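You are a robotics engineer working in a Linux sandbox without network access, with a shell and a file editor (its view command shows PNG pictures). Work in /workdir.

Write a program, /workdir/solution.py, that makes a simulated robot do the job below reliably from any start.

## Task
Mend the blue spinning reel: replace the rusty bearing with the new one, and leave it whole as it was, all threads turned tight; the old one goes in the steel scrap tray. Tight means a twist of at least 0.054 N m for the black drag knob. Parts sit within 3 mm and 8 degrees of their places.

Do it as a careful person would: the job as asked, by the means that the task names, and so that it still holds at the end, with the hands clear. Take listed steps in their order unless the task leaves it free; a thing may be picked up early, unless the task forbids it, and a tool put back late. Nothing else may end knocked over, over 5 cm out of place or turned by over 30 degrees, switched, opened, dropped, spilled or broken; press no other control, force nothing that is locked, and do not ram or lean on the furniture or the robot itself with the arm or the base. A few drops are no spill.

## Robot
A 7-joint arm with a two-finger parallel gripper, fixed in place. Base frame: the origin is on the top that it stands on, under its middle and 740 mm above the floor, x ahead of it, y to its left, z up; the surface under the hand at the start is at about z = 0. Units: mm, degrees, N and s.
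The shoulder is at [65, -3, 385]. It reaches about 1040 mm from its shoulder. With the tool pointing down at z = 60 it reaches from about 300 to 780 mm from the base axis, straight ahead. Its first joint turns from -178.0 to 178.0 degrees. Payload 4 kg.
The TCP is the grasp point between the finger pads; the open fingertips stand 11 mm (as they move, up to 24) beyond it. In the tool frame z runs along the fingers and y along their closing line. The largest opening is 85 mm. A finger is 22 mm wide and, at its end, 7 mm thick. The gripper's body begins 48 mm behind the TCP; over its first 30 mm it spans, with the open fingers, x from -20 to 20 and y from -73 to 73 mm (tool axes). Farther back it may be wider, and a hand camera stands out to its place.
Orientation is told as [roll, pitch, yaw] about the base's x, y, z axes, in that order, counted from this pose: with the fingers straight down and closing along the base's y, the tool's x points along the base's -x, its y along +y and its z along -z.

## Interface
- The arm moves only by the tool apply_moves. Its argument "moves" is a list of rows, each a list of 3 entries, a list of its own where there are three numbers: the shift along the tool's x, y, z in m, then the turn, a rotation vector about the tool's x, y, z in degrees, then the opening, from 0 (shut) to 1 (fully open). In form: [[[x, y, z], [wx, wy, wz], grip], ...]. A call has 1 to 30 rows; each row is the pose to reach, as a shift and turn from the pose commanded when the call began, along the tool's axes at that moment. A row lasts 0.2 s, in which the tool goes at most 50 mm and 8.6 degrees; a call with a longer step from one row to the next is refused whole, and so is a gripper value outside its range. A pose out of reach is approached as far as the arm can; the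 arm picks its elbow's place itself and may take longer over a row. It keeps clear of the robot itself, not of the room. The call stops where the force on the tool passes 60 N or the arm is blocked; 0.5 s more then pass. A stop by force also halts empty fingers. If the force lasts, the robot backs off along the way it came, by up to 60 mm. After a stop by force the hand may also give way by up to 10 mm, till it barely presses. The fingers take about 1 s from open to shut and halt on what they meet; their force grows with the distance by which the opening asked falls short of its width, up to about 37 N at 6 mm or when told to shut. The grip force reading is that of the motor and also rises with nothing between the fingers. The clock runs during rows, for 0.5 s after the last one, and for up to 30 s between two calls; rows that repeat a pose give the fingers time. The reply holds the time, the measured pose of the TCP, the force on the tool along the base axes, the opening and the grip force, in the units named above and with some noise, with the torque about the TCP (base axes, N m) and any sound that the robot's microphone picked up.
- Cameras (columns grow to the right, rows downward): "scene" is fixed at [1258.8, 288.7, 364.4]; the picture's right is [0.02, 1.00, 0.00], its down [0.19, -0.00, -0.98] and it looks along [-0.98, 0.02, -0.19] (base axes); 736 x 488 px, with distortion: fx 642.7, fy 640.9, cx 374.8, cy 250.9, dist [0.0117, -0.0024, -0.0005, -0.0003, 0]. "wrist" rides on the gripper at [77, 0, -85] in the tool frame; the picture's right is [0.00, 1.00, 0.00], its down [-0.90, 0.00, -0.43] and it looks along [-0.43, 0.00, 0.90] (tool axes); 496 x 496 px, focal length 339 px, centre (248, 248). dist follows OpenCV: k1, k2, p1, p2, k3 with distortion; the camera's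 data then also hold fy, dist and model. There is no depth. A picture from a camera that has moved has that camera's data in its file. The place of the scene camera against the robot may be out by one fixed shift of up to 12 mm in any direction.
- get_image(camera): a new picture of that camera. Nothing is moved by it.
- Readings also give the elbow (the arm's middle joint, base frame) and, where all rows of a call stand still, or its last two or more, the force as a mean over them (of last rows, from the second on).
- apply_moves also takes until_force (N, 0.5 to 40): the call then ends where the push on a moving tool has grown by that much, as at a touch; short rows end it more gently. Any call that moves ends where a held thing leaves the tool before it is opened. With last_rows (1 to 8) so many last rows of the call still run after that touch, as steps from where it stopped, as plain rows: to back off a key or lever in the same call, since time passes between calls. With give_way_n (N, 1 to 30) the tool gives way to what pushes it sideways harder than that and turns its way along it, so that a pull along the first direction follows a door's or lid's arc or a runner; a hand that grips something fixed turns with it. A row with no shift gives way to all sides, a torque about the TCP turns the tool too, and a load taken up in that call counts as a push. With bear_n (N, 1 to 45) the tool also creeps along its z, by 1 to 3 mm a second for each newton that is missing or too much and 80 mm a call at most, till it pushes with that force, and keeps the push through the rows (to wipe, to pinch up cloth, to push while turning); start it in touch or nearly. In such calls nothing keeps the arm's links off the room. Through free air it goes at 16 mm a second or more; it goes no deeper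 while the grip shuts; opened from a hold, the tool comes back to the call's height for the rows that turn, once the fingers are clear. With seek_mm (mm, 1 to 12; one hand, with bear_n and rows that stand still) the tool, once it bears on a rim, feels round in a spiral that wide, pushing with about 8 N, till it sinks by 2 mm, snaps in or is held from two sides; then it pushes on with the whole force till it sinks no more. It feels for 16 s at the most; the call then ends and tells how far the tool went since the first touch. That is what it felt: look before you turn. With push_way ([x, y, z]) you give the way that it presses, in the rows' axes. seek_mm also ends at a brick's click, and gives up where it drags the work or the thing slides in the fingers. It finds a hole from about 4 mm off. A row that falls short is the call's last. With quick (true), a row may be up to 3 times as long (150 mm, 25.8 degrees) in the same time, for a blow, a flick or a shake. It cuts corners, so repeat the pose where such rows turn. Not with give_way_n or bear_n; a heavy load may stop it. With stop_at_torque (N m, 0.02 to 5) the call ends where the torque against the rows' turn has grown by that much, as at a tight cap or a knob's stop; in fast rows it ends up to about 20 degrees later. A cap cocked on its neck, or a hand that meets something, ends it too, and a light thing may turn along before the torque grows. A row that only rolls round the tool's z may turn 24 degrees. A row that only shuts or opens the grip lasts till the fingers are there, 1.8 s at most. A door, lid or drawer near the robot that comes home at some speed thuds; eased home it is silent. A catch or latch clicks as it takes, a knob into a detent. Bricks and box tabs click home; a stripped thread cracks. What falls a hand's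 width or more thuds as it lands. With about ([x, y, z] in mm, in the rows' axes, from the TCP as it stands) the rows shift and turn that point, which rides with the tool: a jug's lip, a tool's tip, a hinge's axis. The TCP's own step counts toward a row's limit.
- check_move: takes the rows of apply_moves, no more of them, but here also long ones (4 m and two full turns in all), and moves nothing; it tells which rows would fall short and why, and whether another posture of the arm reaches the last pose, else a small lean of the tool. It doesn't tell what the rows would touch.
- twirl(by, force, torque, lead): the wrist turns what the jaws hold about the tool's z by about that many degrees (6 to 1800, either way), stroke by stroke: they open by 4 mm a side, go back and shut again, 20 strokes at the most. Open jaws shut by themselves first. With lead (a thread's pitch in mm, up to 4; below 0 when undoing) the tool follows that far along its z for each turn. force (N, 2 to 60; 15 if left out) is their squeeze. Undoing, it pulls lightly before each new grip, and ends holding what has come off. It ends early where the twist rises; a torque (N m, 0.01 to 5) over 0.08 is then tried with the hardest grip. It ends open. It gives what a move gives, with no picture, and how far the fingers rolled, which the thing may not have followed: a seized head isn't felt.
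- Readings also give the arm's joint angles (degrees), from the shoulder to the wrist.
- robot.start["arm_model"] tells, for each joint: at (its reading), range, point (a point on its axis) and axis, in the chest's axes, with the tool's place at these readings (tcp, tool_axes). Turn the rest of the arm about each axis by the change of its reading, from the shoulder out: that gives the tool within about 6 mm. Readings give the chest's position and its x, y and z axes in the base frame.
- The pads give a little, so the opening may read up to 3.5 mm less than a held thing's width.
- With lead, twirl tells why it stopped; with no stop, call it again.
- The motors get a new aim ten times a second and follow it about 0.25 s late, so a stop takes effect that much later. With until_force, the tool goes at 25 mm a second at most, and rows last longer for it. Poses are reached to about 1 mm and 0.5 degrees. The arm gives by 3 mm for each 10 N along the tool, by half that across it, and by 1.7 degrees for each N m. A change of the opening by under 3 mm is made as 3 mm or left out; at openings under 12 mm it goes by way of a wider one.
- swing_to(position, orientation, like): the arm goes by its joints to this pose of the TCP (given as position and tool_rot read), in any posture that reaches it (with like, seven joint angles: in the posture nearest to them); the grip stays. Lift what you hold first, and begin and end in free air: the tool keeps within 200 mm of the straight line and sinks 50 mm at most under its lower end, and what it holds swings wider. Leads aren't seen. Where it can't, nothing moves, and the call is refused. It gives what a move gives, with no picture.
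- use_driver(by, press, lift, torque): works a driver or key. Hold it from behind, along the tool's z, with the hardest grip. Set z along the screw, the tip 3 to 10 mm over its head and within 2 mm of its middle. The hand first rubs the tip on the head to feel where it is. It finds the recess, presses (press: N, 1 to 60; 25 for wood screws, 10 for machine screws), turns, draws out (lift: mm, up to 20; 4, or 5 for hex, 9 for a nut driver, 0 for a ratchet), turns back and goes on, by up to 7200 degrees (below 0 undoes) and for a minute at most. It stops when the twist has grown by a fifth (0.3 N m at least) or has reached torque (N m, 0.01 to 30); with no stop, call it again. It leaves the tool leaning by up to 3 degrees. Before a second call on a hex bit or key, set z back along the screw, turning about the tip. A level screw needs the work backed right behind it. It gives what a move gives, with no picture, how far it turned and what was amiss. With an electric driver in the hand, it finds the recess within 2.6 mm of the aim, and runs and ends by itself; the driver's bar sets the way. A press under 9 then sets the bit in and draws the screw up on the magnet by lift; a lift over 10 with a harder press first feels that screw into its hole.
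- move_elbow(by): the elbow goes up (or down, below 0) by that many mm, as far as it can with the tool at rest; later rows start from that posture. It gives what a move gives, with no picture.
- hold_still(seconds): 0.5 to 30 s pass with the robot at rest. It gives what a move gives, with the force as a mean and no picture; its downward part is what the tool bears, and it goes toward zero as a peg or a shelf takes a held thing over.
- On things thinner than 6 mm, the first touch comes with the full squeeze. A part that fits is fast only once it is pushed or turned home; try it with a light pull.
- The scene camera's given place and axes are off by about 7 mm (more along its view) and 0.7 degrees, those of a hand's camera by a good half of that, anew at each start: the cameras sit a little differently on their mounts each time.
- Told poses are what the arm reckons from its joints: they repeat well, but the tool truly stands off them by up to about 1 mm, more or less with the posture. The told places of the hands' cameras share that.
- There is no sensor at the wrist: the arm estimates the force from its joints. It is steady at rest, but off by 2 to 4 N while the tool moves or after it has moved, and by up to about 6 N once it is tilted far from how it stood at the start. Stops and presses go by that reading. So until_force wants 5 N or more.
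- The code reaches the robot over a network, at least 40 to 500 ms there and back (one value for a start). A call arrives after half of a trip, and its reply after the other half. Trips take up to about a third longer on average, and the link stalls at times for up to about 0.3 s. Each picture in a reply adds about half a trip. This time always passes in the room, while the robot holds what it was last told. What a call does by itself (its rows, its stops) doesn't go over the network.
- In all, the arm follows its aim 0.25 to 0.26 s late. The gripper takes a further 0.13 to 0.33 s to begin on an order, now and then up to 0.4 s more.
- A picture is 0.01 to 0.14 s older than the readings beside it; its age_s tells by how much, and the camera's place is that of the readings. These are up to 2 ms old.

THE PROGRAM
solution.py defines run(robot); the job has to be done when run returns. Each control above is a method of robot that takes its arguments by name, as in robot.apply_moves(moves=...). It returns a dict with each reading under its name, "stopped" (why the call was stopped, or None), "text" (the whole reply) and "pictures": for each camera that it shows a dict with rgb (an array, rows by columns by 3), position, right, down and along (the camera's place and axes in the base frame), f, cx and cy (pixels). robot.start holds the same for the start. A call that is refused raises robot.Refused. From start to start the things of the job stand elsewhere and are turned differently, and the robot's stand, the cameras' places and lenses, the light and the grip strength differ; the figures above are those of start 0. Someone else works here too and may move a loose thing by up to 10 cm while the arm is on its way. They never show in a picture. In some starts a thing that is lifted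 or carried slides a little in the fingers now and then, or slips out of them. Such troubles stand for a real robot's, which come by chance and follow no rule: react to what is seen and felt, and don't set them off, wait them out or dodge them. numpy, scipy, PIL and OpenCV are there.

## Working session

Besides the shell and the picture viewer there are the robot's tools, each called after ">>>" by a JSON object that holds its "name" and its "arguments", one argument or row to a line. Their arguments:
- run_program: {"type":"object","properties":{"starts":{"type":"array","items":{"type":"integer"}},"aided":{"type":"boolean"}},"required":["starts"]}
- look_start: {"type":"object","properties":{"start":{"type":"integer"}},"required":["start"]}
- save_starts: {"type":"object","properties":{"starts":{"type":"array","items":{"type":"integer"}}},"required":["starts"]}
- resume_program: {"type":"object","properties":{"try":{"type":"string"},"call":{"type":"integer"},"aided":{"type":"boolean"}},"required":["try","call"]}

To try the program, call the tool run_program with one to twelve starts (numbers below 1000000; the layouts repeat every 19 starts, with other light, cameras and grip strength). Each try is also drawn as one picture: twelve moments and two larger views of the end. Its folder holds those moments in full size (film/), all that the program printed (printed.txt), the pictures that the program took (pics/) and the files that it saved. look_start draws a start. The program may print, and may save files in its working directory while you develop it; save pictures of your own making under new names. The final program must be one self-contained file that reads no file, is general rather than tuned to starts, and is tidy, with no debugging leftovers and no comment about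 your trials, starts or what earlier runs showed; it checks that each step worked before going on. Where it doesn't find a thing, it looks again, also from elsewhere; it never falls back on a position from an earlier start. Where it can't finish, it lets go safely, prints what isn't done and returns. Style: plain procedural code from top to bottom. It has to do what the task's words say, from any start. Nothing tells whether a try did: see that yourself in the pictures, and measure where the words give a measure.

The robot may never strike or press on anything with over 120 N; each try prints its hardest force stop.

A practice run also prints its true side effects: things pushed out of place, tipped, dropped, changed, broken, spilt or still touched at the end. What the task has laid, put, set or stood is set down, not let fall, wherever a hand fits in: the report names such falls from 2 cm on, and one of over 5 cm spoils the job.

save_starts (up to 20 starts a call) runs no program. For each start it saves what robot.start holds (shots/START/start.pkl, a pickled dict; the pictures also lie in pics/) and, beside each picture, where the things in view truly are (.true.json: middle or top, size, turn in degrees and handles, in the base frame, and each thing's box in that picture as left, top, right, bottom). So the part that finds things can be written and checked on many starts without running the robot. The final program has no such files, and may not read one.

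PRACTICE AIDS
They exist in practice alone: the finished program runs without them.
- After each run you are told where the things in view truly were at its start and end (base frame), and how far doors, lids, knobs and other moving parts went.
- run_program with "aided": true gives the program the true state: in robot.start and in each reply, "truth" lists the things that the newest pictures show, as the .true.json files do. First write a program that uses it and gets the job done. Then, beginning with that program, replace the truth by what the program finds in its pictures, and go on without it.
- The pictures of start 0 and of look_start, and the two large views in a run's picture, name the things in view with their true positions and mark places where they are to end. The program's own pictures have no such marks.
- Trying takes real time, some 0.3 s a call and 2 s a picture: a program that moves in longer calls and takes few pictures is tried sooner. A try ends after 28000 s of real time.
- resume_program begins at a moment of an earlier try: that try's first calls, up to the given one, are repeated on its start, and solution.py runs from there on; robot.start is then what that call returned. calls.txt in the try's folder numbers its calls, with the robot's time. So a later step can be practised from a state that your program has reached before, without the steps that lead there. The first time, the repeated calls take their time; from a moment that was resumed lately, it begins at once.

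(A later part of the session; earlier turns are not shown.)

View /workdir/runs/050_start503/film.png

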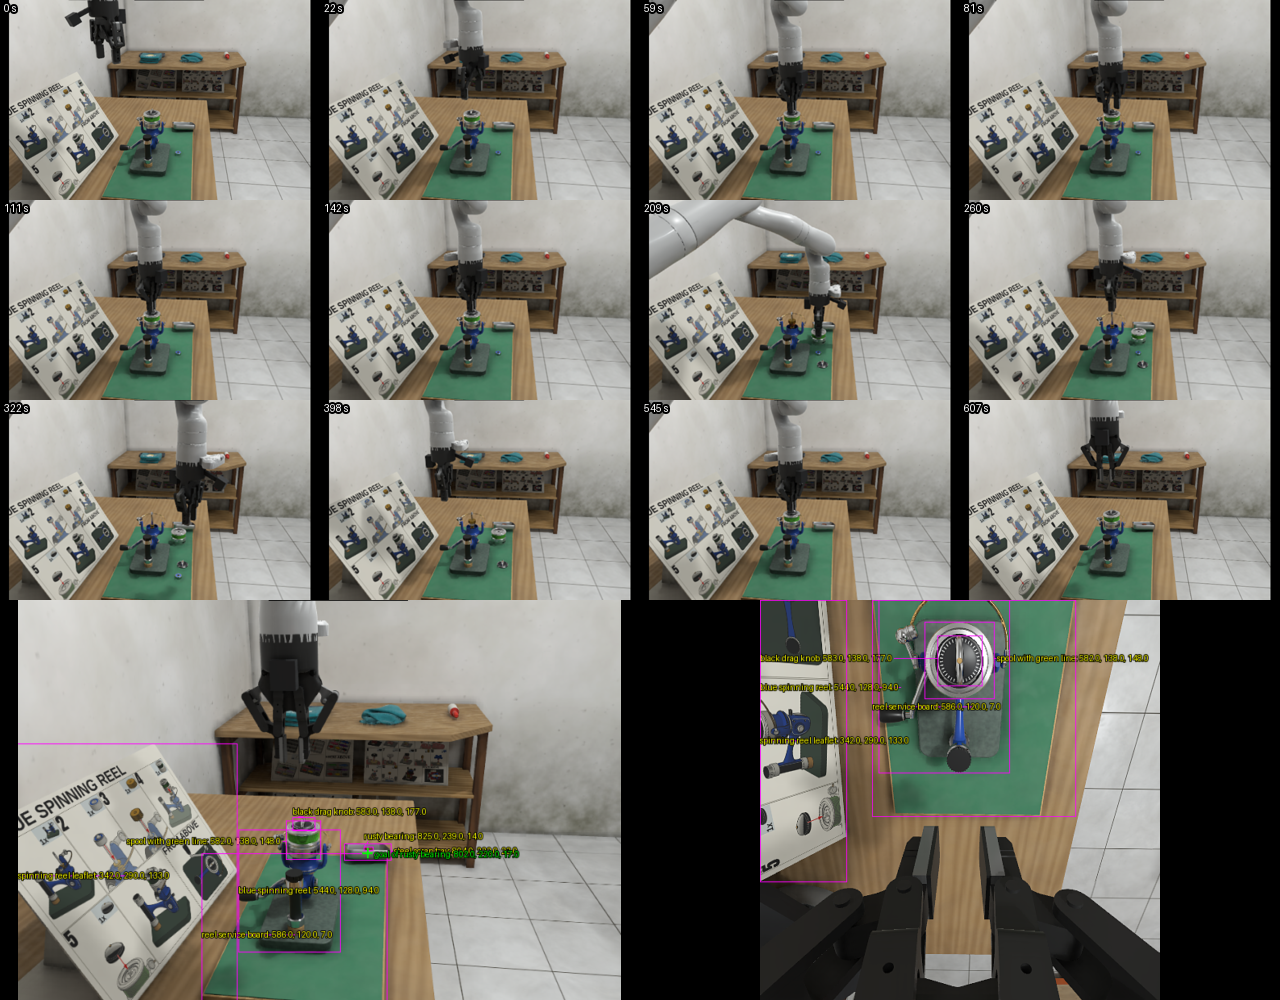

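View /workdir/runs/050_start502/film.png

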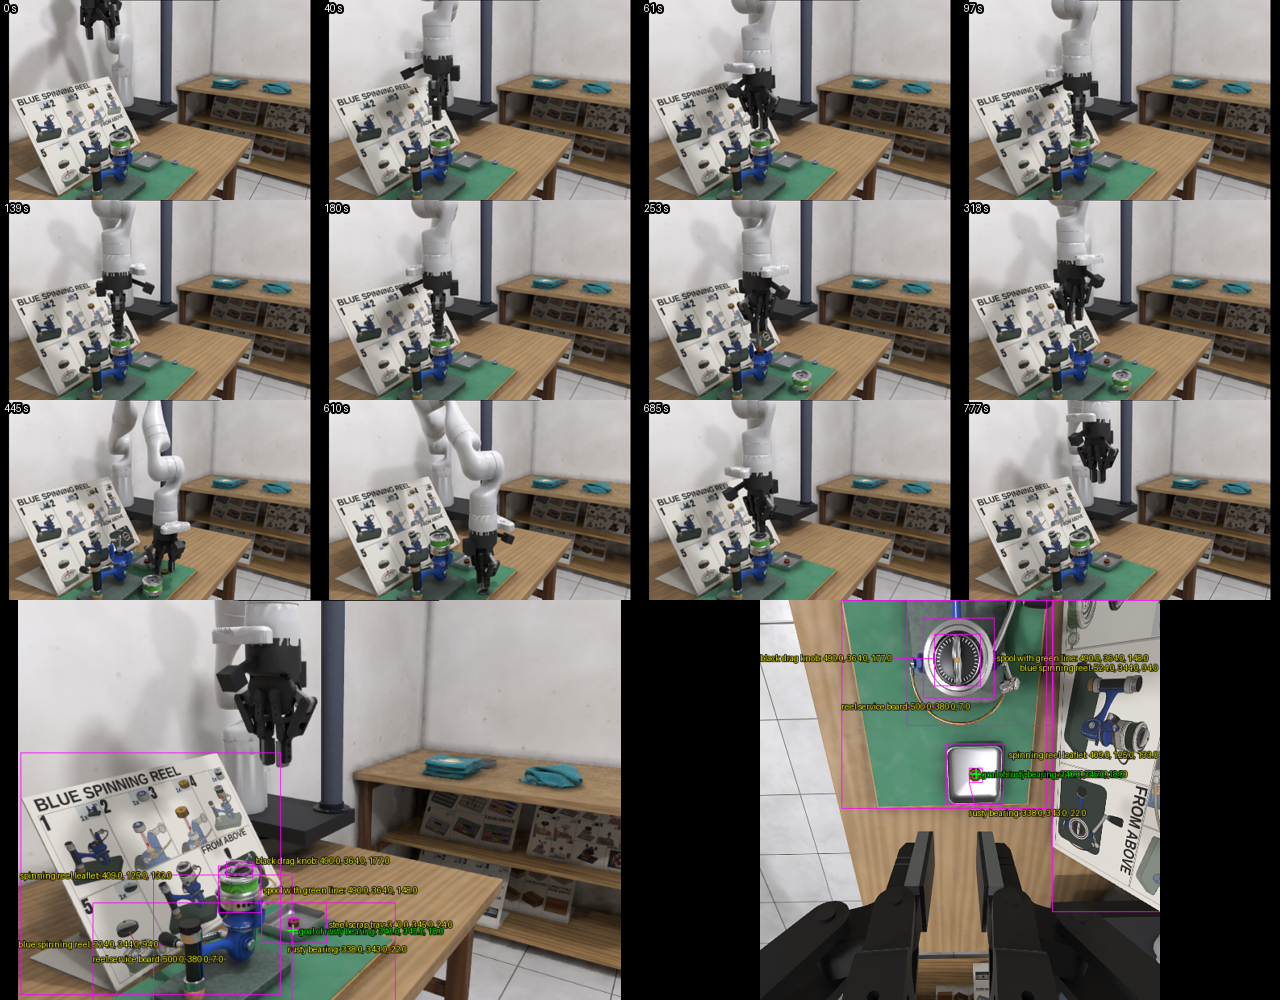

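>>> {"name": "run_program", "arguments": {
  "starts": [512,513,514,515,516,517,518,519,520,521,522,523]
}}

```text
start 512: the program ran to its end; ended at 603 s after 362 calls; force stops 0; side effects: none; picture: runs/051_start512/film.png
truly, at the start (base frame, mm): new bearing middle [364.0, 534.0, 4.0], turned -161.0 degrees; spool with green line middle [490.0, 365.0, 148.0], turned 180.0 degrees; black drag knob middle [490.0, 365.0, 177.0], turned 180.0 degrees; scrap top [448.0, 506.0, 18.0], turned -168.0 degrees; spinning reel leaflet middle [581.0, 84.0, 133.0], turned 173.0 degrees
truly, at the end (base frame, mm): spool with green line middle [490.0, 365.0, 148.0], turned -180.0 degrees; black drag knob middle [490.0, 365.0, 177.0], turned -104.0 degrees; rusty bearing middle [449.0, 513.0, 21.0], turned -166.0 degrees; scrap top [448.0, 509.0, 17.0], turned -168.0 degrees; blue spinning reel middle [524.0, 345.0, 94.0], turned 180.0 degrees; spinning reel leaflet middle [581.0, 84.0, 133.0], turned 173.0 degrees; reel service board middle [500.0, 380.0, 7.0], turned 180.0 degrees; steel scrap tray middle [448.0, 511.0, 23.0], turned -168.0 degrees
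The drag knob is tight: 0.63 N m.
The reel is mended.

start 513: the program ran to its end; ended at 602 s after 331 calls; force stops 0; side effects: none; picture: runs/051_start513/film.png
truly, at the start (base frame, mm): new bearing middle [489.0, 397.0, 18.0], turned 172.0 degrees; spool with green line middle [407.0, 315.0, 148.0], turned 45.0 degrees; black drag knob middle [407.0, 315.0, 177.0], turned 45.0 degrees; scrap top [573.0, 435.0, 18.0], turned -73.0 degrees; spinning reel leaflet middle [137.0, 423.0, 133.0], turned 40.0 degrees; blue spinning reel middle [368.0, 305.0, 94.0], turned 45.0 degrees
truly, at the end (base frame, mm): spool with green line middle [406.0, 316.0, 148.0], turned -75.0 degrees; black drag knob middle [406.0, 316.0, 177.0], turned 46.0 degrees; rusty bearing middle [572.0, 439.0, 22.0], turned 105.0 degrees; scrap top [573.0, 436.0, 18.0], turned -73.0 degrees; blue spinning reel middle [368.0, 306.0, 94.0], turned 45.0 degrees; reel service board middle [410.0, 298.0, 7.0], turned 45.0 degrees; spinning reel leaflet middle [137.0, 423.0, 133.0], turned 40.0 degrees; steel scrap tray middle [573.0, 436.0, 24.0], turned -73.0 degrees
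the spool is no longer where it was; trying again
The drag knob is tight: 0.54 N m.
The reel is mended.

start 514: the program ran to its end; ended at 547 s after 322 calls; force stops 0; side effects: none; picture: runs/051_start514/film.png
truly, at the start (base frame, mm): new bearing middle [407.0, 503.0, 18.0], turned -129.0 degrees; spool with green line middle [490.0, 365.0, 148.0], turned 180.0 degrees; black drag knob middle [490.0, 365.0, 177.0], turned 180.0 degrees; scrap top [283.0, 433.0, 18.0], turned -73.0 degrees; spinning reel leaflet middle [428.0, 97.0, 133.0], turned -177.0 degrees
truly, at the end (base frame, mm): spool with green line middle [491.0, 364.0, 148.0], turned -180.0 degrees; black drag knob middle [490.0, 364.0, 177.0], turned 1.0 degrees; rusty bearing middle [294.0, 432.0, 22.0], turned 105.0 degrees; scrap top [283.0, 433.0, 18.0], turned -73.0 degrees; blue spinning reel middle [524.0, 344.0, 94.0], turned -180.0 degrees; reel service board middle [500.0, 380.0, 7.0], turned -180.0 degrees; steel scrap tray middle [283.0, 433.0, 24.0], turned -73.0 degrees; spinning reel leaflet middle [428.0, 97.0, 133.0], turned -177.0 degrees
The drag knob is tight: 0.49 N m.
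The reel is mended.

start 515: the program ran to its end; ended at 710 s after 336 calls; force stops 0; side effects: none; picture: runs/051_start515/film.png
truly, at the start (base frame, mm): new bearing middle [658.0, 9.0, 18.0], turned -121.0 degrees; spool with green line middle [619.0, 103.0, 148.0], turned 45.0 degrees; black drag knob middle [619.0, 103.0, 177.0], turned 45.0 degrees; scrap top [713.0, 190.0, 18.0], turned 55.0 degrees; spinning reel leaflet middle [361.0, 213.0, 133.0], turned 50.0 degrees
truly, at the end (base frame, mm): spool with green line middle [619.0, 101.0, 148.0], turned 45.0 degrees; black drag knob middle [619.0, 102.0, 177.0], turned 48.0 degrees; rusty bearing middle [711.0, 189.0, 22.0], turned 90.0 degrees; scrap top [713.0, 189.0, 18.0], turned 55.0 degrees; blue spinning reel middle [580.0, 92.0, 94.0], turned 45.0 degrees; spinning reel leaflet middle [361.0, 213.0, 133.0], turned 50.0 degrees; reel service board middle [622.0, 84.0, 7.0], turned 45.0 degrees; steel scrap tray middle [713.0, 189.0, 24.0], turned 55.0 degrees
The drag knob is tight: 0.49 N m.
The reel is mended.

start 516: the program ran to its end; ended at 648 s after 403 calls; force stops 0; side effects: none; picture: runs/051_start516/film.png
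truly, at the start (base frame, mm): new bearing middle [808.0, 165.0, 18.0], turned 43.0 degrees; spool with green line middle [619.0, 103.0, 148.0], turned 45.0 degrees; black drag knob middle [619.0, 103.0, 177.0], turned 45.0 degrees; scrap top [768.0, 41.0, 16.0], turned -141.0 degrees; blue spinning reel middle [580.0, 93.0, 94.0], turned 45.0 degrees; spinning reel leaflet middle [502.0, 345.0, 133.0], turned 47.0 degrees; reel service board middle [622.0, 85.0, 7.0], turned 45.0 degrees; steel scrap tray middle [769.0, 40.0, 22.0], turned -141.0 degrees
truly, at the end (base frame, mm): spool with green line middle [619.0, 102.0, 148.0], turned 45.0 degrees; black drag knob middle [619.0, 102.0, 177.0], turned 47.0 degrees; rusty bearing middle [771.0, 41.0, 20.0], turned 45.0 degrees; scrap top [769.0, 39.0, 15.0], turned -140.0 degrees; blue spinning reel middle [581.0, 93.0, 94.0], turned 45.0 degrees; reel service board middle [622.0, 85.0, 7.0], turned 45.0 degrees; steel scrap tray middle [770.0, 38.0, 21.0], turned -140.0 degrees; spinning reel leaflet middle [502.0, 345.0, 133.0], turned 47.0 degrees
The drag knob is tight: 0.52 N m.
The reel is mended.

start 517: the program ran to its end; ended at 601 s after 328 calls; force stops 0; side effects: none; picture: runs/051_start517/film.png
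truly, at the start (base frame, mm): new bearing middle [687.0, 63.0, 18.0], turned -144.0 degrees; spool with green line middle [548.0, 103.0, 148.0], turned 45.0 degrees; black drag knob middle [548.0, 103.0, 177.0], turned 45.0 degrees; scrap top [672.0, 228.0, 18.0], turned -136.0 degrees; spinning reel leaflet middle [421.0, 348.0, 133.0], turned 55.0 degrees
truly, at the end (base frame, mm): spool with green line middle [549.0, 104.0, 148.0], turned 45.0 degrees; black drag knob middle [549.0, 104.0, 177.0], turned 46.0 degrees; rusty bearing middle [674.0, 232.0, 22.0], turned 45.0 degrees; scrap top [673.0, 229.0, 18.0], turned -136.0 degrees; blue spinning reel middle [511.0, 94.0, 94.0], turned 45.0 degrees; reel service board middle [552.0, 86.0, 7.0], turned 45.0 degrees; spinning reel leaflet middle [421.0, 348.0, 133.0], turned 55.0 degrees; steel scrap tray middle [673.0, 229.0, 24.0], turned -136.0 degrees
The drag knob is tight: 0.31 N m.
The reel is mended.

start 518: the program ran to its end; ended at 606 s after 337 calls; force stops 0; side effects: none; picture: runs/051_start518/film.png
truly, at the start (base frame, mm): new bearing middle [706.0, -288.0, 18.0], turned -119.0 degrees; spool with green line middle [510.0, -165.0, 148.0], turned 0.0 degrees; black drag knob middle [510.0, -165.0, 177.0], turned 0.0 degrees; scrap top [660.0, -145.0, 18.0], turned 0.0 degrees
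truly, at the end (base frame, mm): spool with green line middle [510.0, -165.0, 148.0], turned 4.0 degrees; black drag knob middle [510.0, -165.0, 177.0], turned 3.0 degrees; rusty bearing middle [659.0, -143.0, 22.0], turned -11.0 degrees; scrap top [660.0, -145.0, 18.0], turned 0.0 degrees; blue spinning reel middle [476.0, -145.0, 94.0], turned 0.0 degrees; reel service board middle [500.0, -180.0, 7.0], turned 0.0 degrees; spinning reel leaflet middle [469.0, 116.0, 133.0], turned -4.0 degrees; steel scrap tray middle [660.0, -145.0, 24.0], turned 0.0 degrees
the spool is no longer where it was; trying again
The drag knob is tight: 0.47 N m.
The reel is mended.

start 519: the program ran to its end; ended at 680 s after 340 calls; force stops 0; side effects: none; picture: runs/051_start519/film.png
truly, at the start (base frame, mm): new bearing middle [619.0, 327.0, 18.0], turned 10.0 degrees; spool with green line middle [477.0, 244.0, 148.0], turned 45.0 degrees; black drag knob middle [477.0, 244.0, 177.0], turned 45.0 degrees; scrap top [711.0, 288.0, 18.0], turned -79.0 degrees; spinning reel leaflet middle [329.0, 476.0, 133.0], turned 56.0 degrees; blue spinning reel middle [439.0, 234.0, 94.0], turned 45.0 degrees; reel service board middle [481.0, 226.0, 7.0], turned 45.0 degrees
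truly, at the end (base frame, mm): spool with green line middle [478.0, 245.0, 148.0], turned 45.0 degrees; black drag knob middle [478.0, 244.0, 178.0], turned -31.0 degrees; rusty bearing middle [709.0, 290.0, 22.0], turned 105.0 degrees; scrap top [711.0, 288.0, 18.0], turned -79.0 degrees; blue spinning reel middle [440.0, 235.0, 94.0], turned 45.0 degrees; spinning reel leaflet middle [329.0, 476.0, 133.0], turned 56.0 degrees; reel service board middle [482.0, 227.0, 7.0], turned 45.0 degrees; steel scrap tray middle [711.0, 288.0, 24.0], turned -79.0 degrees
The drag knob is tight: 0.38 N m.
The reel is mended.

start 520: the program ran to its end; ended at 579 s after 340 calls; force stops 0; side effects: none; picture: runs/051_start520/film.png
truly, at the start (base frame, mm): new bearing middle [759.0, 75.0, 18.0], turned 105.0 degrees; spool with green line middle [619.0, 103.0, 148.0], turned 45.0 degrees; black drag knob middle [619.0, 103.0, 177.0], turned 45.0 degrees; scrap top [711.0, 206.0, 18.0], turned -178.0 degrees; spinning reel leaflet middle [431.0, 310.0, 133.0], turned 37.0 degrees; blue spinning reel middle [581.0, 93.0, 94.0], turned 45.0 degrees
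truly, at the end (base frame, mm): spool with green line middle [618.0, 101.0, 148.0], turned 45.0 degrees; black drag knob middle [619.0, 102.0, 177.0], turned 47.0 degrees; rusty bearing middle [712.0, 207.0, 22.0], turned 0.0 degrees; scrap top [711.0, 205.0, 18.0], turned -178.0 degrees; blue spinning reel middle [580.0, 92.0, 94.0], turned 45.0 degrees; reel service board middle [622.0, 84.0, 7.0], turned 45.0 degrees; spinning reel leaflet middle [431.0, 310.0, 133.0], turned 37.0 degrees; steel scrap tray middle [711.0, 205.0, 24.0], turned -178.0 degrees
The drag knob is tight: 0.61 N m.
The reel is mended.

start 521: the program ran to its end; ended at 591 s after 334 calls; force stops 0; side effects: none; picture: runs/051_start521/film.png
truly, at the start (base frame, mm): new bearing middle [287.0, 424.0, 18.0], turned -35.0 degrees; spool with green line middle [490.0, 365.0, 148.0], turned 180.0 degrees; black drag knob middle [490.0, 365.0, 177.0], turned -180.0 degrees; scrap top [340.0, 345.0, 18.0], turned -180.0 degrees; spinning reel leaflet middle [409.0, 125.0, 133.0], turned -175.0 degrees; blue spinning reel middle [524.0, 345.0, 94.0], turned -180.0 degrees; steel scrap tray middle [340.0, 345.0, 24.0], turned -180.0 degrees
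truly, at the end (base frame, mm): spool with green line middle [489.0, 365.0, 148.0], turned -179.0 degrees; black drag knob middle [489.0, 365.0, 177.0], turned 1.0 degrees; rusty bearing middle [339.0, 343.0, 22.0], turned -180.0 degrees; scrap top [340.0, 345.0, 18.0], turned 180.0 degrees; blue spinning reel middle [523.0, 344.0, 94.0], turned 180.0 degrees; steel scrap tray middle [340.0, 345.0, 24.0], turned 180.0 degrees; reel service board middle [500.0, 380.0, 7.0], turned 180.0 degrees; spinning reel leaflet middle [409.0, 125.0, 133.0], turned -175.0 degrees
The drag knob is tight: 0.63 N m.
The reel is mended.

start 522: the program ran to its end; ended at 643 s after 358 calls; force stops 0; side effects: none; picture: runs/051_start522/film.png
truly, at the start (base frame, mm): new bearing middle [650.0, 80.0, 18.0], turned -85.0 degrees; spool with green line middle [583.0, 138.0, 148.0], turned 45.0 degrees; black drag knob middle [583.0, 138.0, 177.0], turned 45.0 degrees; scrap top [801.0, 219.0, 18.0], turned 146.0 degrees
truly, at the end (base frame, mm): spool with green line middle [582.0, 138.0, 148.0], turned 45.0 degrees; black drag knob middle [583.0, 138.0, 177.0], turned 47.0 degrees; rusty bearing middle [821.0, 241.0, 14.0], turned -29.0 degrees; scrap top [803.0, 221.0, 17.0], turned 145.0 degrees; blue spinning reel middle [544.0, 128.0, 94.0], turned 45.0 degrees; reel service board middle [586.0, 120.0, 7.0], turned 45.0 degrees; spinning reel leaflet middle [342.0, 290.0, 133.0], turned 40.0 degrees; steel scrap tray middle [804.0, 222.0, 23.0], turned 145.0 degrees
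the fingers closed to 0.0 mm and missed the new bearing; trying again
The drag knob is tight: 0.61 N m.
The reel is mended.

start 523: the program ran to its end; ended at 578 s after 338 calls; force stops 0; side effects: none; picture: runs/051_start523/film.png
truly, at the start (base frame, mm): new bearing middle [303.0, 473.0, 18.0], turned -126.0 degrees; spool with green line middle [490.0, 365.0, 148.0], turned 180.0 degrees; black drag knob middle [490.0, 365.0, 177.0], turned 180.0 degrees; scrap top [355.0, 342.0, 18.0], turned 163.0 degrees
truly, at the end (base frame, mm): spool with green line middle [490.0, 365.0, 148.0], turned 180.0 degrees; black drag knob middle [490.0, 365.0, 177.0], turned 0.0 degrees; rusty bearing middle [354.0, 340.0, 22.0], turned 150.0 degrees; scrap top [355.0, 342.0, 18.0], turned 163.0 degrees; blue spinning reel middle [524.0, 345.0, 94.0], turned 180.0 degrees; steel scrap tray middle [355.0, 342.0, 24.0], turned 163.0 degrees; reel service board middle [500.0, 380.0, 7.0], turned 180.0 degrees; spinning reel leaflet middle [488.0, 109.0, 133.0], turned -173.0 degrees
the drag knob is no longer where it was; trying again
The drag knob is tight: 0.65 N m.
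The reel is mended.
```

```bash
cd /workdir && tail -32 runs/051_start519/calls.txt | cut -c1-260; echo; tail -32 runs/051_start512/calls.txt | cut -c1-260
```

```text
309 600.7 s apply_moves
310 604.7 s apply_moves
311 606.7 s apply_moves
312 610.4 s apply_moves
313 612.5 s apply_moves
314 616.4 s apply_moves
315 618.3 s apply_moves
316 622.0 s apply_moves
317 624.1 s apply_moves
318 628.0 s apply_moves
319 629.8 s apply_moves
320 634.3 s apply_moves
321 636.1 s apply_moves
322 641.3 s apply_moves
323 643.6 s apply_moves
324 647.4 s apply_moves
325 649.5 s apply_moves
326 653.5 s apply_moves
327 655.4 s apply_moves
328 659.2 s apply_moves
329 661.2 s apply_moves
330 666.7 s apply_moves
331 668.1 s hold_still
332 669.5 s apply_moves
333 670.9 s hold_still
334 672.4 s apply_moves
335 674.4 s apply_moves
336 675.5 s apply_moves
337 675.9 s get_image
338 677.6 s apply_moves
339 677.9 s get_image
340 680.2 s apply_moves

331 529.0 s apply_moves
332 532.4 s apply_moves
333 534.2 s apply_moves
334 537.8 s apply_moves
335 539.4 s apply_moves
336 542.8 s apply_moves
337 544.6 s apply_moves
338 548.2 s apply_moves
339 549.8 s apply_moves
340 553.2 s apply_moves
341 554.8 s apply_moves
342 561.8 s apply_moves
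343 566.8 s apply_moves
344 568.2 s apply_moves
345 571.6 s apply_moves
346 573.2 s apply_moves
347 579.8 s apply_moves
348 583.6 s apply_moves
349 585.0 s apply_moves
350 588.4 s apply_moves
351 590.2 s apply_moves
352 594.1 s apply_moves
353 595.2 s hold_still
354 596.2 s apply_moves
355 597.3 s hold_still
356 598.5 s apply_moves
357 599.5 s apply_moves
358 600.2 s apply_moves
359 600.3 s get_image
360 601.6 s apply_moves
361 601.7 s get_image
362 603.4 s apply_moves
```

```bash
cd /workdir && grep -n "^def " solution.py | sed -n 45,140p; sed -n '/^def unscrew/,$p' solution.py | head -420
```

```text
449:def way_in(position, yaw, lean):
456:def past_leaflet(points):
461:def clearance(poses, boxes, balls, leaflet_back=0.0):
484:def wrist_angle(position, yaw):
489:def unwound(position, yaw):
494:def between_pads(slant, depth, shift):
506:def choose_pose(point, width, opening, options, skip=()):
534:def take_in(reply, as_aim=False):
553:def send(poses, **options):
566:def follow(way, **options):
572:def glide(position, yaw=None, lean=None, step=35.0, turn=7.5, **options):
580:def move(position, yaw=None, lean=None, step=35.0):
595:def feel(distance, force=6.0, step=4.0, way=None):
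603:def set_grip(opening):
609:def withdraw():
618:def raise_elbow():
624:def within_reach(position, lean_axes=hand_axes(0)):
633:def travel(position, yaw, lean=0.0):
649:def come_before(position, yaw, lean, distance, opening=None):
661:def unwind_arm(near):
678:def prepared(picture, on_hand=True):
694:def snap(name="wrist"):
699:def view_pose(point, z, yaw, slant):
704:def look_at(point, slant=12.0, z=TRAVEL_Z, unlike=(), apart=0.35, side=(0, 0, 0)):
729:def find_board():
743:def find_reel(near):
756:def calibrate_camera():
787:def tour():
793:def find_tray():
807:def likely_places(picture, name, near, thorough):
837:def scores_at(pictures, name, face, axes):
843:def is_part(pictures, name, face, axes):
853:def lie_of(pictures, face, tilt=0.0, toward=0.0):
859:def flat_lie(pictures, name, near):
870:def slanted_lie(pictures, name, near):
888:def floor_under(point):
892:def upturned_knob(pictures, near):
901:def upturned_spool(pictures, near):
909:def toppled_spool(picture, near):
922:def standing_part(name, near):
940:def examine(name, place, picture):
967:def find_part(name):
991:def see_again(name, lie):
1002:def working_yaw():
1009:def top_part():
1013:def top_face():
1018:def sight_shaft(yaw):
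1030:def find_shaft(yaw):
1040:def height_on_shaft(name, below):
1052:def face_in_hand(picture):
1062:def close_on(name, underside, width=None, square=True):
1074:def let_go():
1081:def reach_for(position, force=7.0, tries=2):
1090:def lower(position, early, late):
1100:def slant_to(lie, yaw, lean):
1105:def grip_options(name, lie, yaws):
1125:def plan_grip(name, lie, skip=()):
1148:def part_in_the_way(name, lie):
1159:def find_grip(name):
1165:def pick_up(name, may_make_room=True):
1206:def free_spot():
1250:def put_down():
1274:def fetch(name):
1284:def grip_position():
1290:def grip_top_part(yaw):
1299:def lift_off_shaft():
1309:def turn_strokes():
1315:def grip_fin():
1324:def regrip_fin(yaw):
1334:def turn_knob(yaw, turn, press=0.0, **options):
1345:def knob_is_free():
1352:def unscrew_knob():
1364:def take_off(name):
1377:def bring_over_shaft(name, yaw):
1399:def put_on(name):
1421:def is_tight(slack):
1432:def start_knob():
1446:def tighten_knob():
1465:def put_in_tray():
1492:def survey():
1500:def look_on_shaft(name):
1509:def remove(name):
1519:def scrap(name):
1530:def check_scrap(name):
1538:def fit(name):
1552:def screw_on(name):
1566:def attempt(step, *parts):
1584:def draw_back():
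1596:def leave():
1613:def run(robot):
def unscrew_knob():
    grip_fin()
    low, high = turn_strokes()
    for _ in range(20):
        if turn_knob(high, 13):
            raise Setback("the drag knob does not turn")
        if S.rise > THREAD_LENGTH - 1 and knob_is_free() and lift_off_shaft():
            return
        regrip_fin(low)
    raise GiveUp("the drag knob does not come off")


def take_off(name):
    """Take the top part off the shaft, and hold it."""
    if name == "drag knob":
        unscrew_knob()
        return
    picture = find_shaft(working_yaw())
    if name == "spool":
        S.first_turns.setdefault(name, spool_spin(picture, top_face()))
    grip_top_part(working_yaw())
    if not lift_off_shaft():
        raise Setback(f"the {name} does not come off the shaft")


def bring_over_shaft(name, yaw):
    """Hold a part just over the tip of the shaft, with its bore in line; the spool is turned as it was at first."""
    for patience in (1.5, 2.5, 6.0):
        find_shaft(yaw)
        fetch(name)
        travel(at_height(S.reel, travel_height()), yaw)
        picture = snap()
        face = face_in_hand(picture)
        if face is not None:
            S.held.offset = S.axes.T @ at_height(face - S.position, 0)
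        if face is not None and np.linalg.norm(S.held.offset * (1, 0.5, 0)) < patience:
            turn = wrap(S.first_turns[name] - spool_spin(picture, face), 120) if name == "spool" else 0.0
            yaw = S.yaw + turn * (abs(wrist_angle(S.aim, S.yaw + turn)) < 145)
            position = at_height(S.reel - hand_axes(yaw) @ S.held.offset, SHAFT_TOP + S.held.drop + 7)
            move(at_height(position, S.aim[2]), yaw)
            move(position, step=15)
            return
        S.held.square = False
        put_down()
    raise Setback(f"the {name} does not sit square in the fingers")


def put_on(name):
    """Slide a loose part down the shaft to its seat, and let go of it."""
    bring_over_shaft(name, working_yaw())
    S.stack.append(name)
    seated = PARTS[name]["seat"] + S.held.drop
    feel(16, 5.5, 1.5)
    for _ in range(3):
        if S.position[2] < SHAFT_TOP + S.held.drop - 5:
            feel(S.position[2] - seated - 3, 6.0)
            feel(min(9, S.position[2] - seated + 5), 5.5, 1.5)
        if S.position[2] < seated + 2.5:
            break
        if not send([(S.aim, S.aim_axes)] * 3, bear_n=8, seek_mm=5):
            take_in(S.reply, as_aim=True)
            S.aim[2] -= 0.3 * S.reply["contact_force"][2]
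            glide(at_height(S.aim, S.position[2]))
    if not seated - 4 < S.position[2] < seated + 8 and lift_off_shaft():
        raise Setback(f"the {name} does not come to rest on its seat")
    let_go()
    withdraw()


def is_tight(slack):
    """Turn on by single degrees: a knob that is home answers with a twist well over the slack reading."""
    for _ in range(3):
        twist = take_in(S.robot.hold_still(seconds=0.5))["torque"][2] - max(slack, 0.0)
        if twist > TIGHT_TWIST:
            print(f"The drag knob is tight: {twist:.2f} N m.")
            return True
        glide(S.aim, S.yaw - 1.5, turn=0.75)
    return False


def start_knob():
    """Set the knob on the shaft, so that its fin will end as it was, and turn it till its thread has caught."""
    low, _ = turn_strokes()
    fin = S.first_turns["drag knob"] + 360 * THREAD_LENGTH / THREAD_PITCH
    bring_over_shaft("drag knob", low + 50 + (fin - low - 50) % 180)
    if feel(13, 5.5, 1.0) == 0:
        raise Setback("the drag knob did not meet the shaft")
    S.stack.append("drag knob")
    S.rise = THREAD_LENGTH
    turn_knob(max(low - 50, S.yaw - 200), 7.5, press=1.5)
    if knob_is_free() and lift_off_shaft():
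        raise Setback("the thread of the drag knob did not catch")


def tighten_knob():
    if not S.held:
        grip_fin()
    low, high = turn_strokes()
    slack = S.reply["torque"][2]
    for _ in range(18):
        if S.yaw < low + 1:
            regrip_fin(S.yaw + 180)
            slack = S.reply["torque"][2]
        if turn_knob(low, 13 if S.rise > 1.2 else 4, stop_at_torque=TIGHT_TWIST) and is_tight(slack):
            S.rise = 0.0
            let_go()
            withdraw()
            return
    if knob_is_free():
        lift_off_shaft()
    raise Setback("the drag knob does not come tight")


def put_in_tray():
    """Set the held rusty bearing down on the floor of the tray."""
    held, poses = S.held, []
    options = [(0.7 * abs(lean), yaw, lean, held.slide, held.bite)
               for yaw in S.yaw + np.arange(-180, 180, 15) for lean in range(-30, 31, 5)]
    board = placed(box(BOARD_HALF), S.board)
    may_tip = outside(S.tray, board) < 2                     # it still lies flat, perhaps over the board's edge
    for u, v in itertools.product((0, -12, 12), (0, -10, 10)):
        point = at_height(placed((u, v, 0), S.tray), TRAY_FLOOR + 7)
        pose = choose_pose(point, held.width, held.width + 11, options)
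        if pose:
            cost = pose.cost + 0.3 * np.hypot(u, v) + 3 * may_tip * max(0, outside(point, board) + 8)
            poses.append((cost, point + pose.offset - 2.5 * UP, pose))
    if not poses:
        raise Setback("there is no room for the hand over the scrap tray")
    _, position, pose = min(poses, key=lambda option: option[0])
    come_before(position + 9 * UP, pose.yaw, pose.lean, 66)
    score, tray = fit_tray(snap(), S.tray, 30)
    if score < 0.4 or np.linalg.norm(tray[:2] - S.tray[:2]) > 14 or not lower(position, 9, 14):
        raise Setback("the scrap tray is no longer where it was")
    let_go()
    S.last_seen[held.name] = at_height(S.position, TRAY_FLOOR)
    withdraw()


# ---------------------------------------------------------------- the steps of the job

def survey():
    find_board()
    calibrate_camera()
    find_tray()
    if find_part("new bearing") is None:
        raise GiveUp("the new bearing was not found")


def look_on_shaft(name):
    """See whether a part is on the shaft and how far over its seat, and keep both; tells whether it is."""
    S.stack = [other for other in S.stack if other != name]
    rise = height_on_shaft(name, top_part())
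    S.stack += [name] * (rise is not None)
    S.rise = max(0.0, rise or 0.0)
    return rise is not None


def remove(name):
    """Take a part off the reel and park it."""
    if name in S.stack:
        take_off(name)
    if S.held:
        put_down()
    elif find_part(name) is None:
        raise GiveUp(f"the {name} is lost")


def scrap(name):
    """Bring the rusty bearing into the tray, and see that it lies there."""
    find_tray()
    if name in S.stack:
        take_off(name)
    if not S.held:
        fetch(name)
    put_in_tray()
    check_scrap(name)


def check_scrap(name):
    if find_part(name) is None:
        raise GiveUp(f"the {name} is lost")
    find_tray()
    if outside(S.places[name], placed(box(TRAY_HALF), S.tray)) > -5:
        raise Setback(f"the {name} lies outside the scrap tray")


def fit(name):
    """Put a part on the shaft, and see that it is on its seat."""
    if S.held:
        put_down()
    if name not in S.stack:
        put_on(name)
    if not look_on_shaft(name):
        raise Setback(f"the {name} is not on the shaft")
    if S.rise > 2.5:
        take_off(name)
        raise Setback(f"the {name} was not on its seat")
    S.rise = 0.0


def screw_on(name):
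    """Put the knob on, turn it tight, and see that it is down on the spool."""
    if S.held:
        put_down()
    if name not in S.stack:
        start_knob()
    tighten_knob()
    if not look_on_shaft(name):
        raise Setback("the drag knob is not on the shaft")
    if S.rise > 2.5:
        unscrew_knob()
        raise Setback("the drag knob was tight but not down on the spool")


def attempt(step, *parts):
    """Do a step; after a setback, draw back and begin it anew."""
    for _ in range(7):
        try:
            if S.lost and not look_on_shaft(S.lost) and S.lost not in parts:
                find_part(S.lost)
            S.lost = None
            if S.tray_is_stale and not S.held:
                S.tray_is_stale, S.blocked = False, []
                find_tray()
            step(*parts)
            return
        except (Setback, S.robot.Refused) as setback:
            print(f"{setback}; trying again")
            draw_back()
    raise GiveUp("too many attempts failed")


def draw_back():
    """Go up and away; the knob is let go of if it is on its thread."""
    try:
        if S.held and S.held.name in S.stack:
            let_go()
        elif not S.held and S.grip == 0:
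            set_grip(max(30, S.reply["width"]))
        withdraw()
    except (Setback, S.robot.Refused) as setback:
        print(setback)


def leave():
    """Set down what is still in the hand, and take the hand clear of everything."""
    for _ in range(3):
        try:
            draw_back()
            if S.held:
                put_down()
            move(within_reach(at_height(S.aim, max(S.aim[2], 330))), lean=0.0)
            return
        except (Setback, GiveUp, S.robot.Refused) as reason:
            print(reason)
    if S.held:
        feel(S.aim[2], 6.0)
        let_go()
        draw_back()


def run(robot):
    joints = np.array(robot.start["arm_model"]["point"]) + robot.start["chest position"]
    S.__dict__.clear()
    S.__dict__.update(
        robot=robot, grip=1.0, held=None, camera_error=np.zeros(6),
        shoulder=at_height(joints[0], joints[1][2]),
        links=np.linalg.norm(np.diff([*joints[1::2], robot.start["position"]], axis=0), axis=1),
        board=None, reel=None, tray=None, tray_is_stale=False, blocked=[], places={}, last_seen={},
        parked_at={}, failed_grips=[], entry=None, first_turns={}, lost=None, rise=0.0,
        stack=["rusty bearing", "click gear", "spool", "drag knob"])
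    take_in(robot.start, as_aim=True)

    steps = [("find the reel, the tray and the new bearing", survey),
             ("take off the drag knob", remove, "drag knob"),
             ("take off the spool", remove, "spool"),
             ("take off the click gear", remove, "click gear"),
             ("put the rusty bearing in the scrap tray", scrap, "rusty bearing"),
             ("fit the new bearing", fit, "new bearing"),
             ("fit the click gear", fit, "click gear"),
             ("fit the spool", fit, "spool"),
             ("screw the drag knob tight", screw_on, "drag knob")]
    undone = [words for words, *_ in steps]
    for words, step, *parts in steps:
        try:
            attempt(step, *parts)
            undone.remove(words)
        except GiveUp as reason:
            print(f"Could not {words}: {reason}.")
            if step is not scrap or S.stack or S.held:       # with the shaft bare, the reel can still be built up
                break
    leave()
    print(f"Not done: {'; '.join(undone)}." if undone else "The reel is mended.")
```

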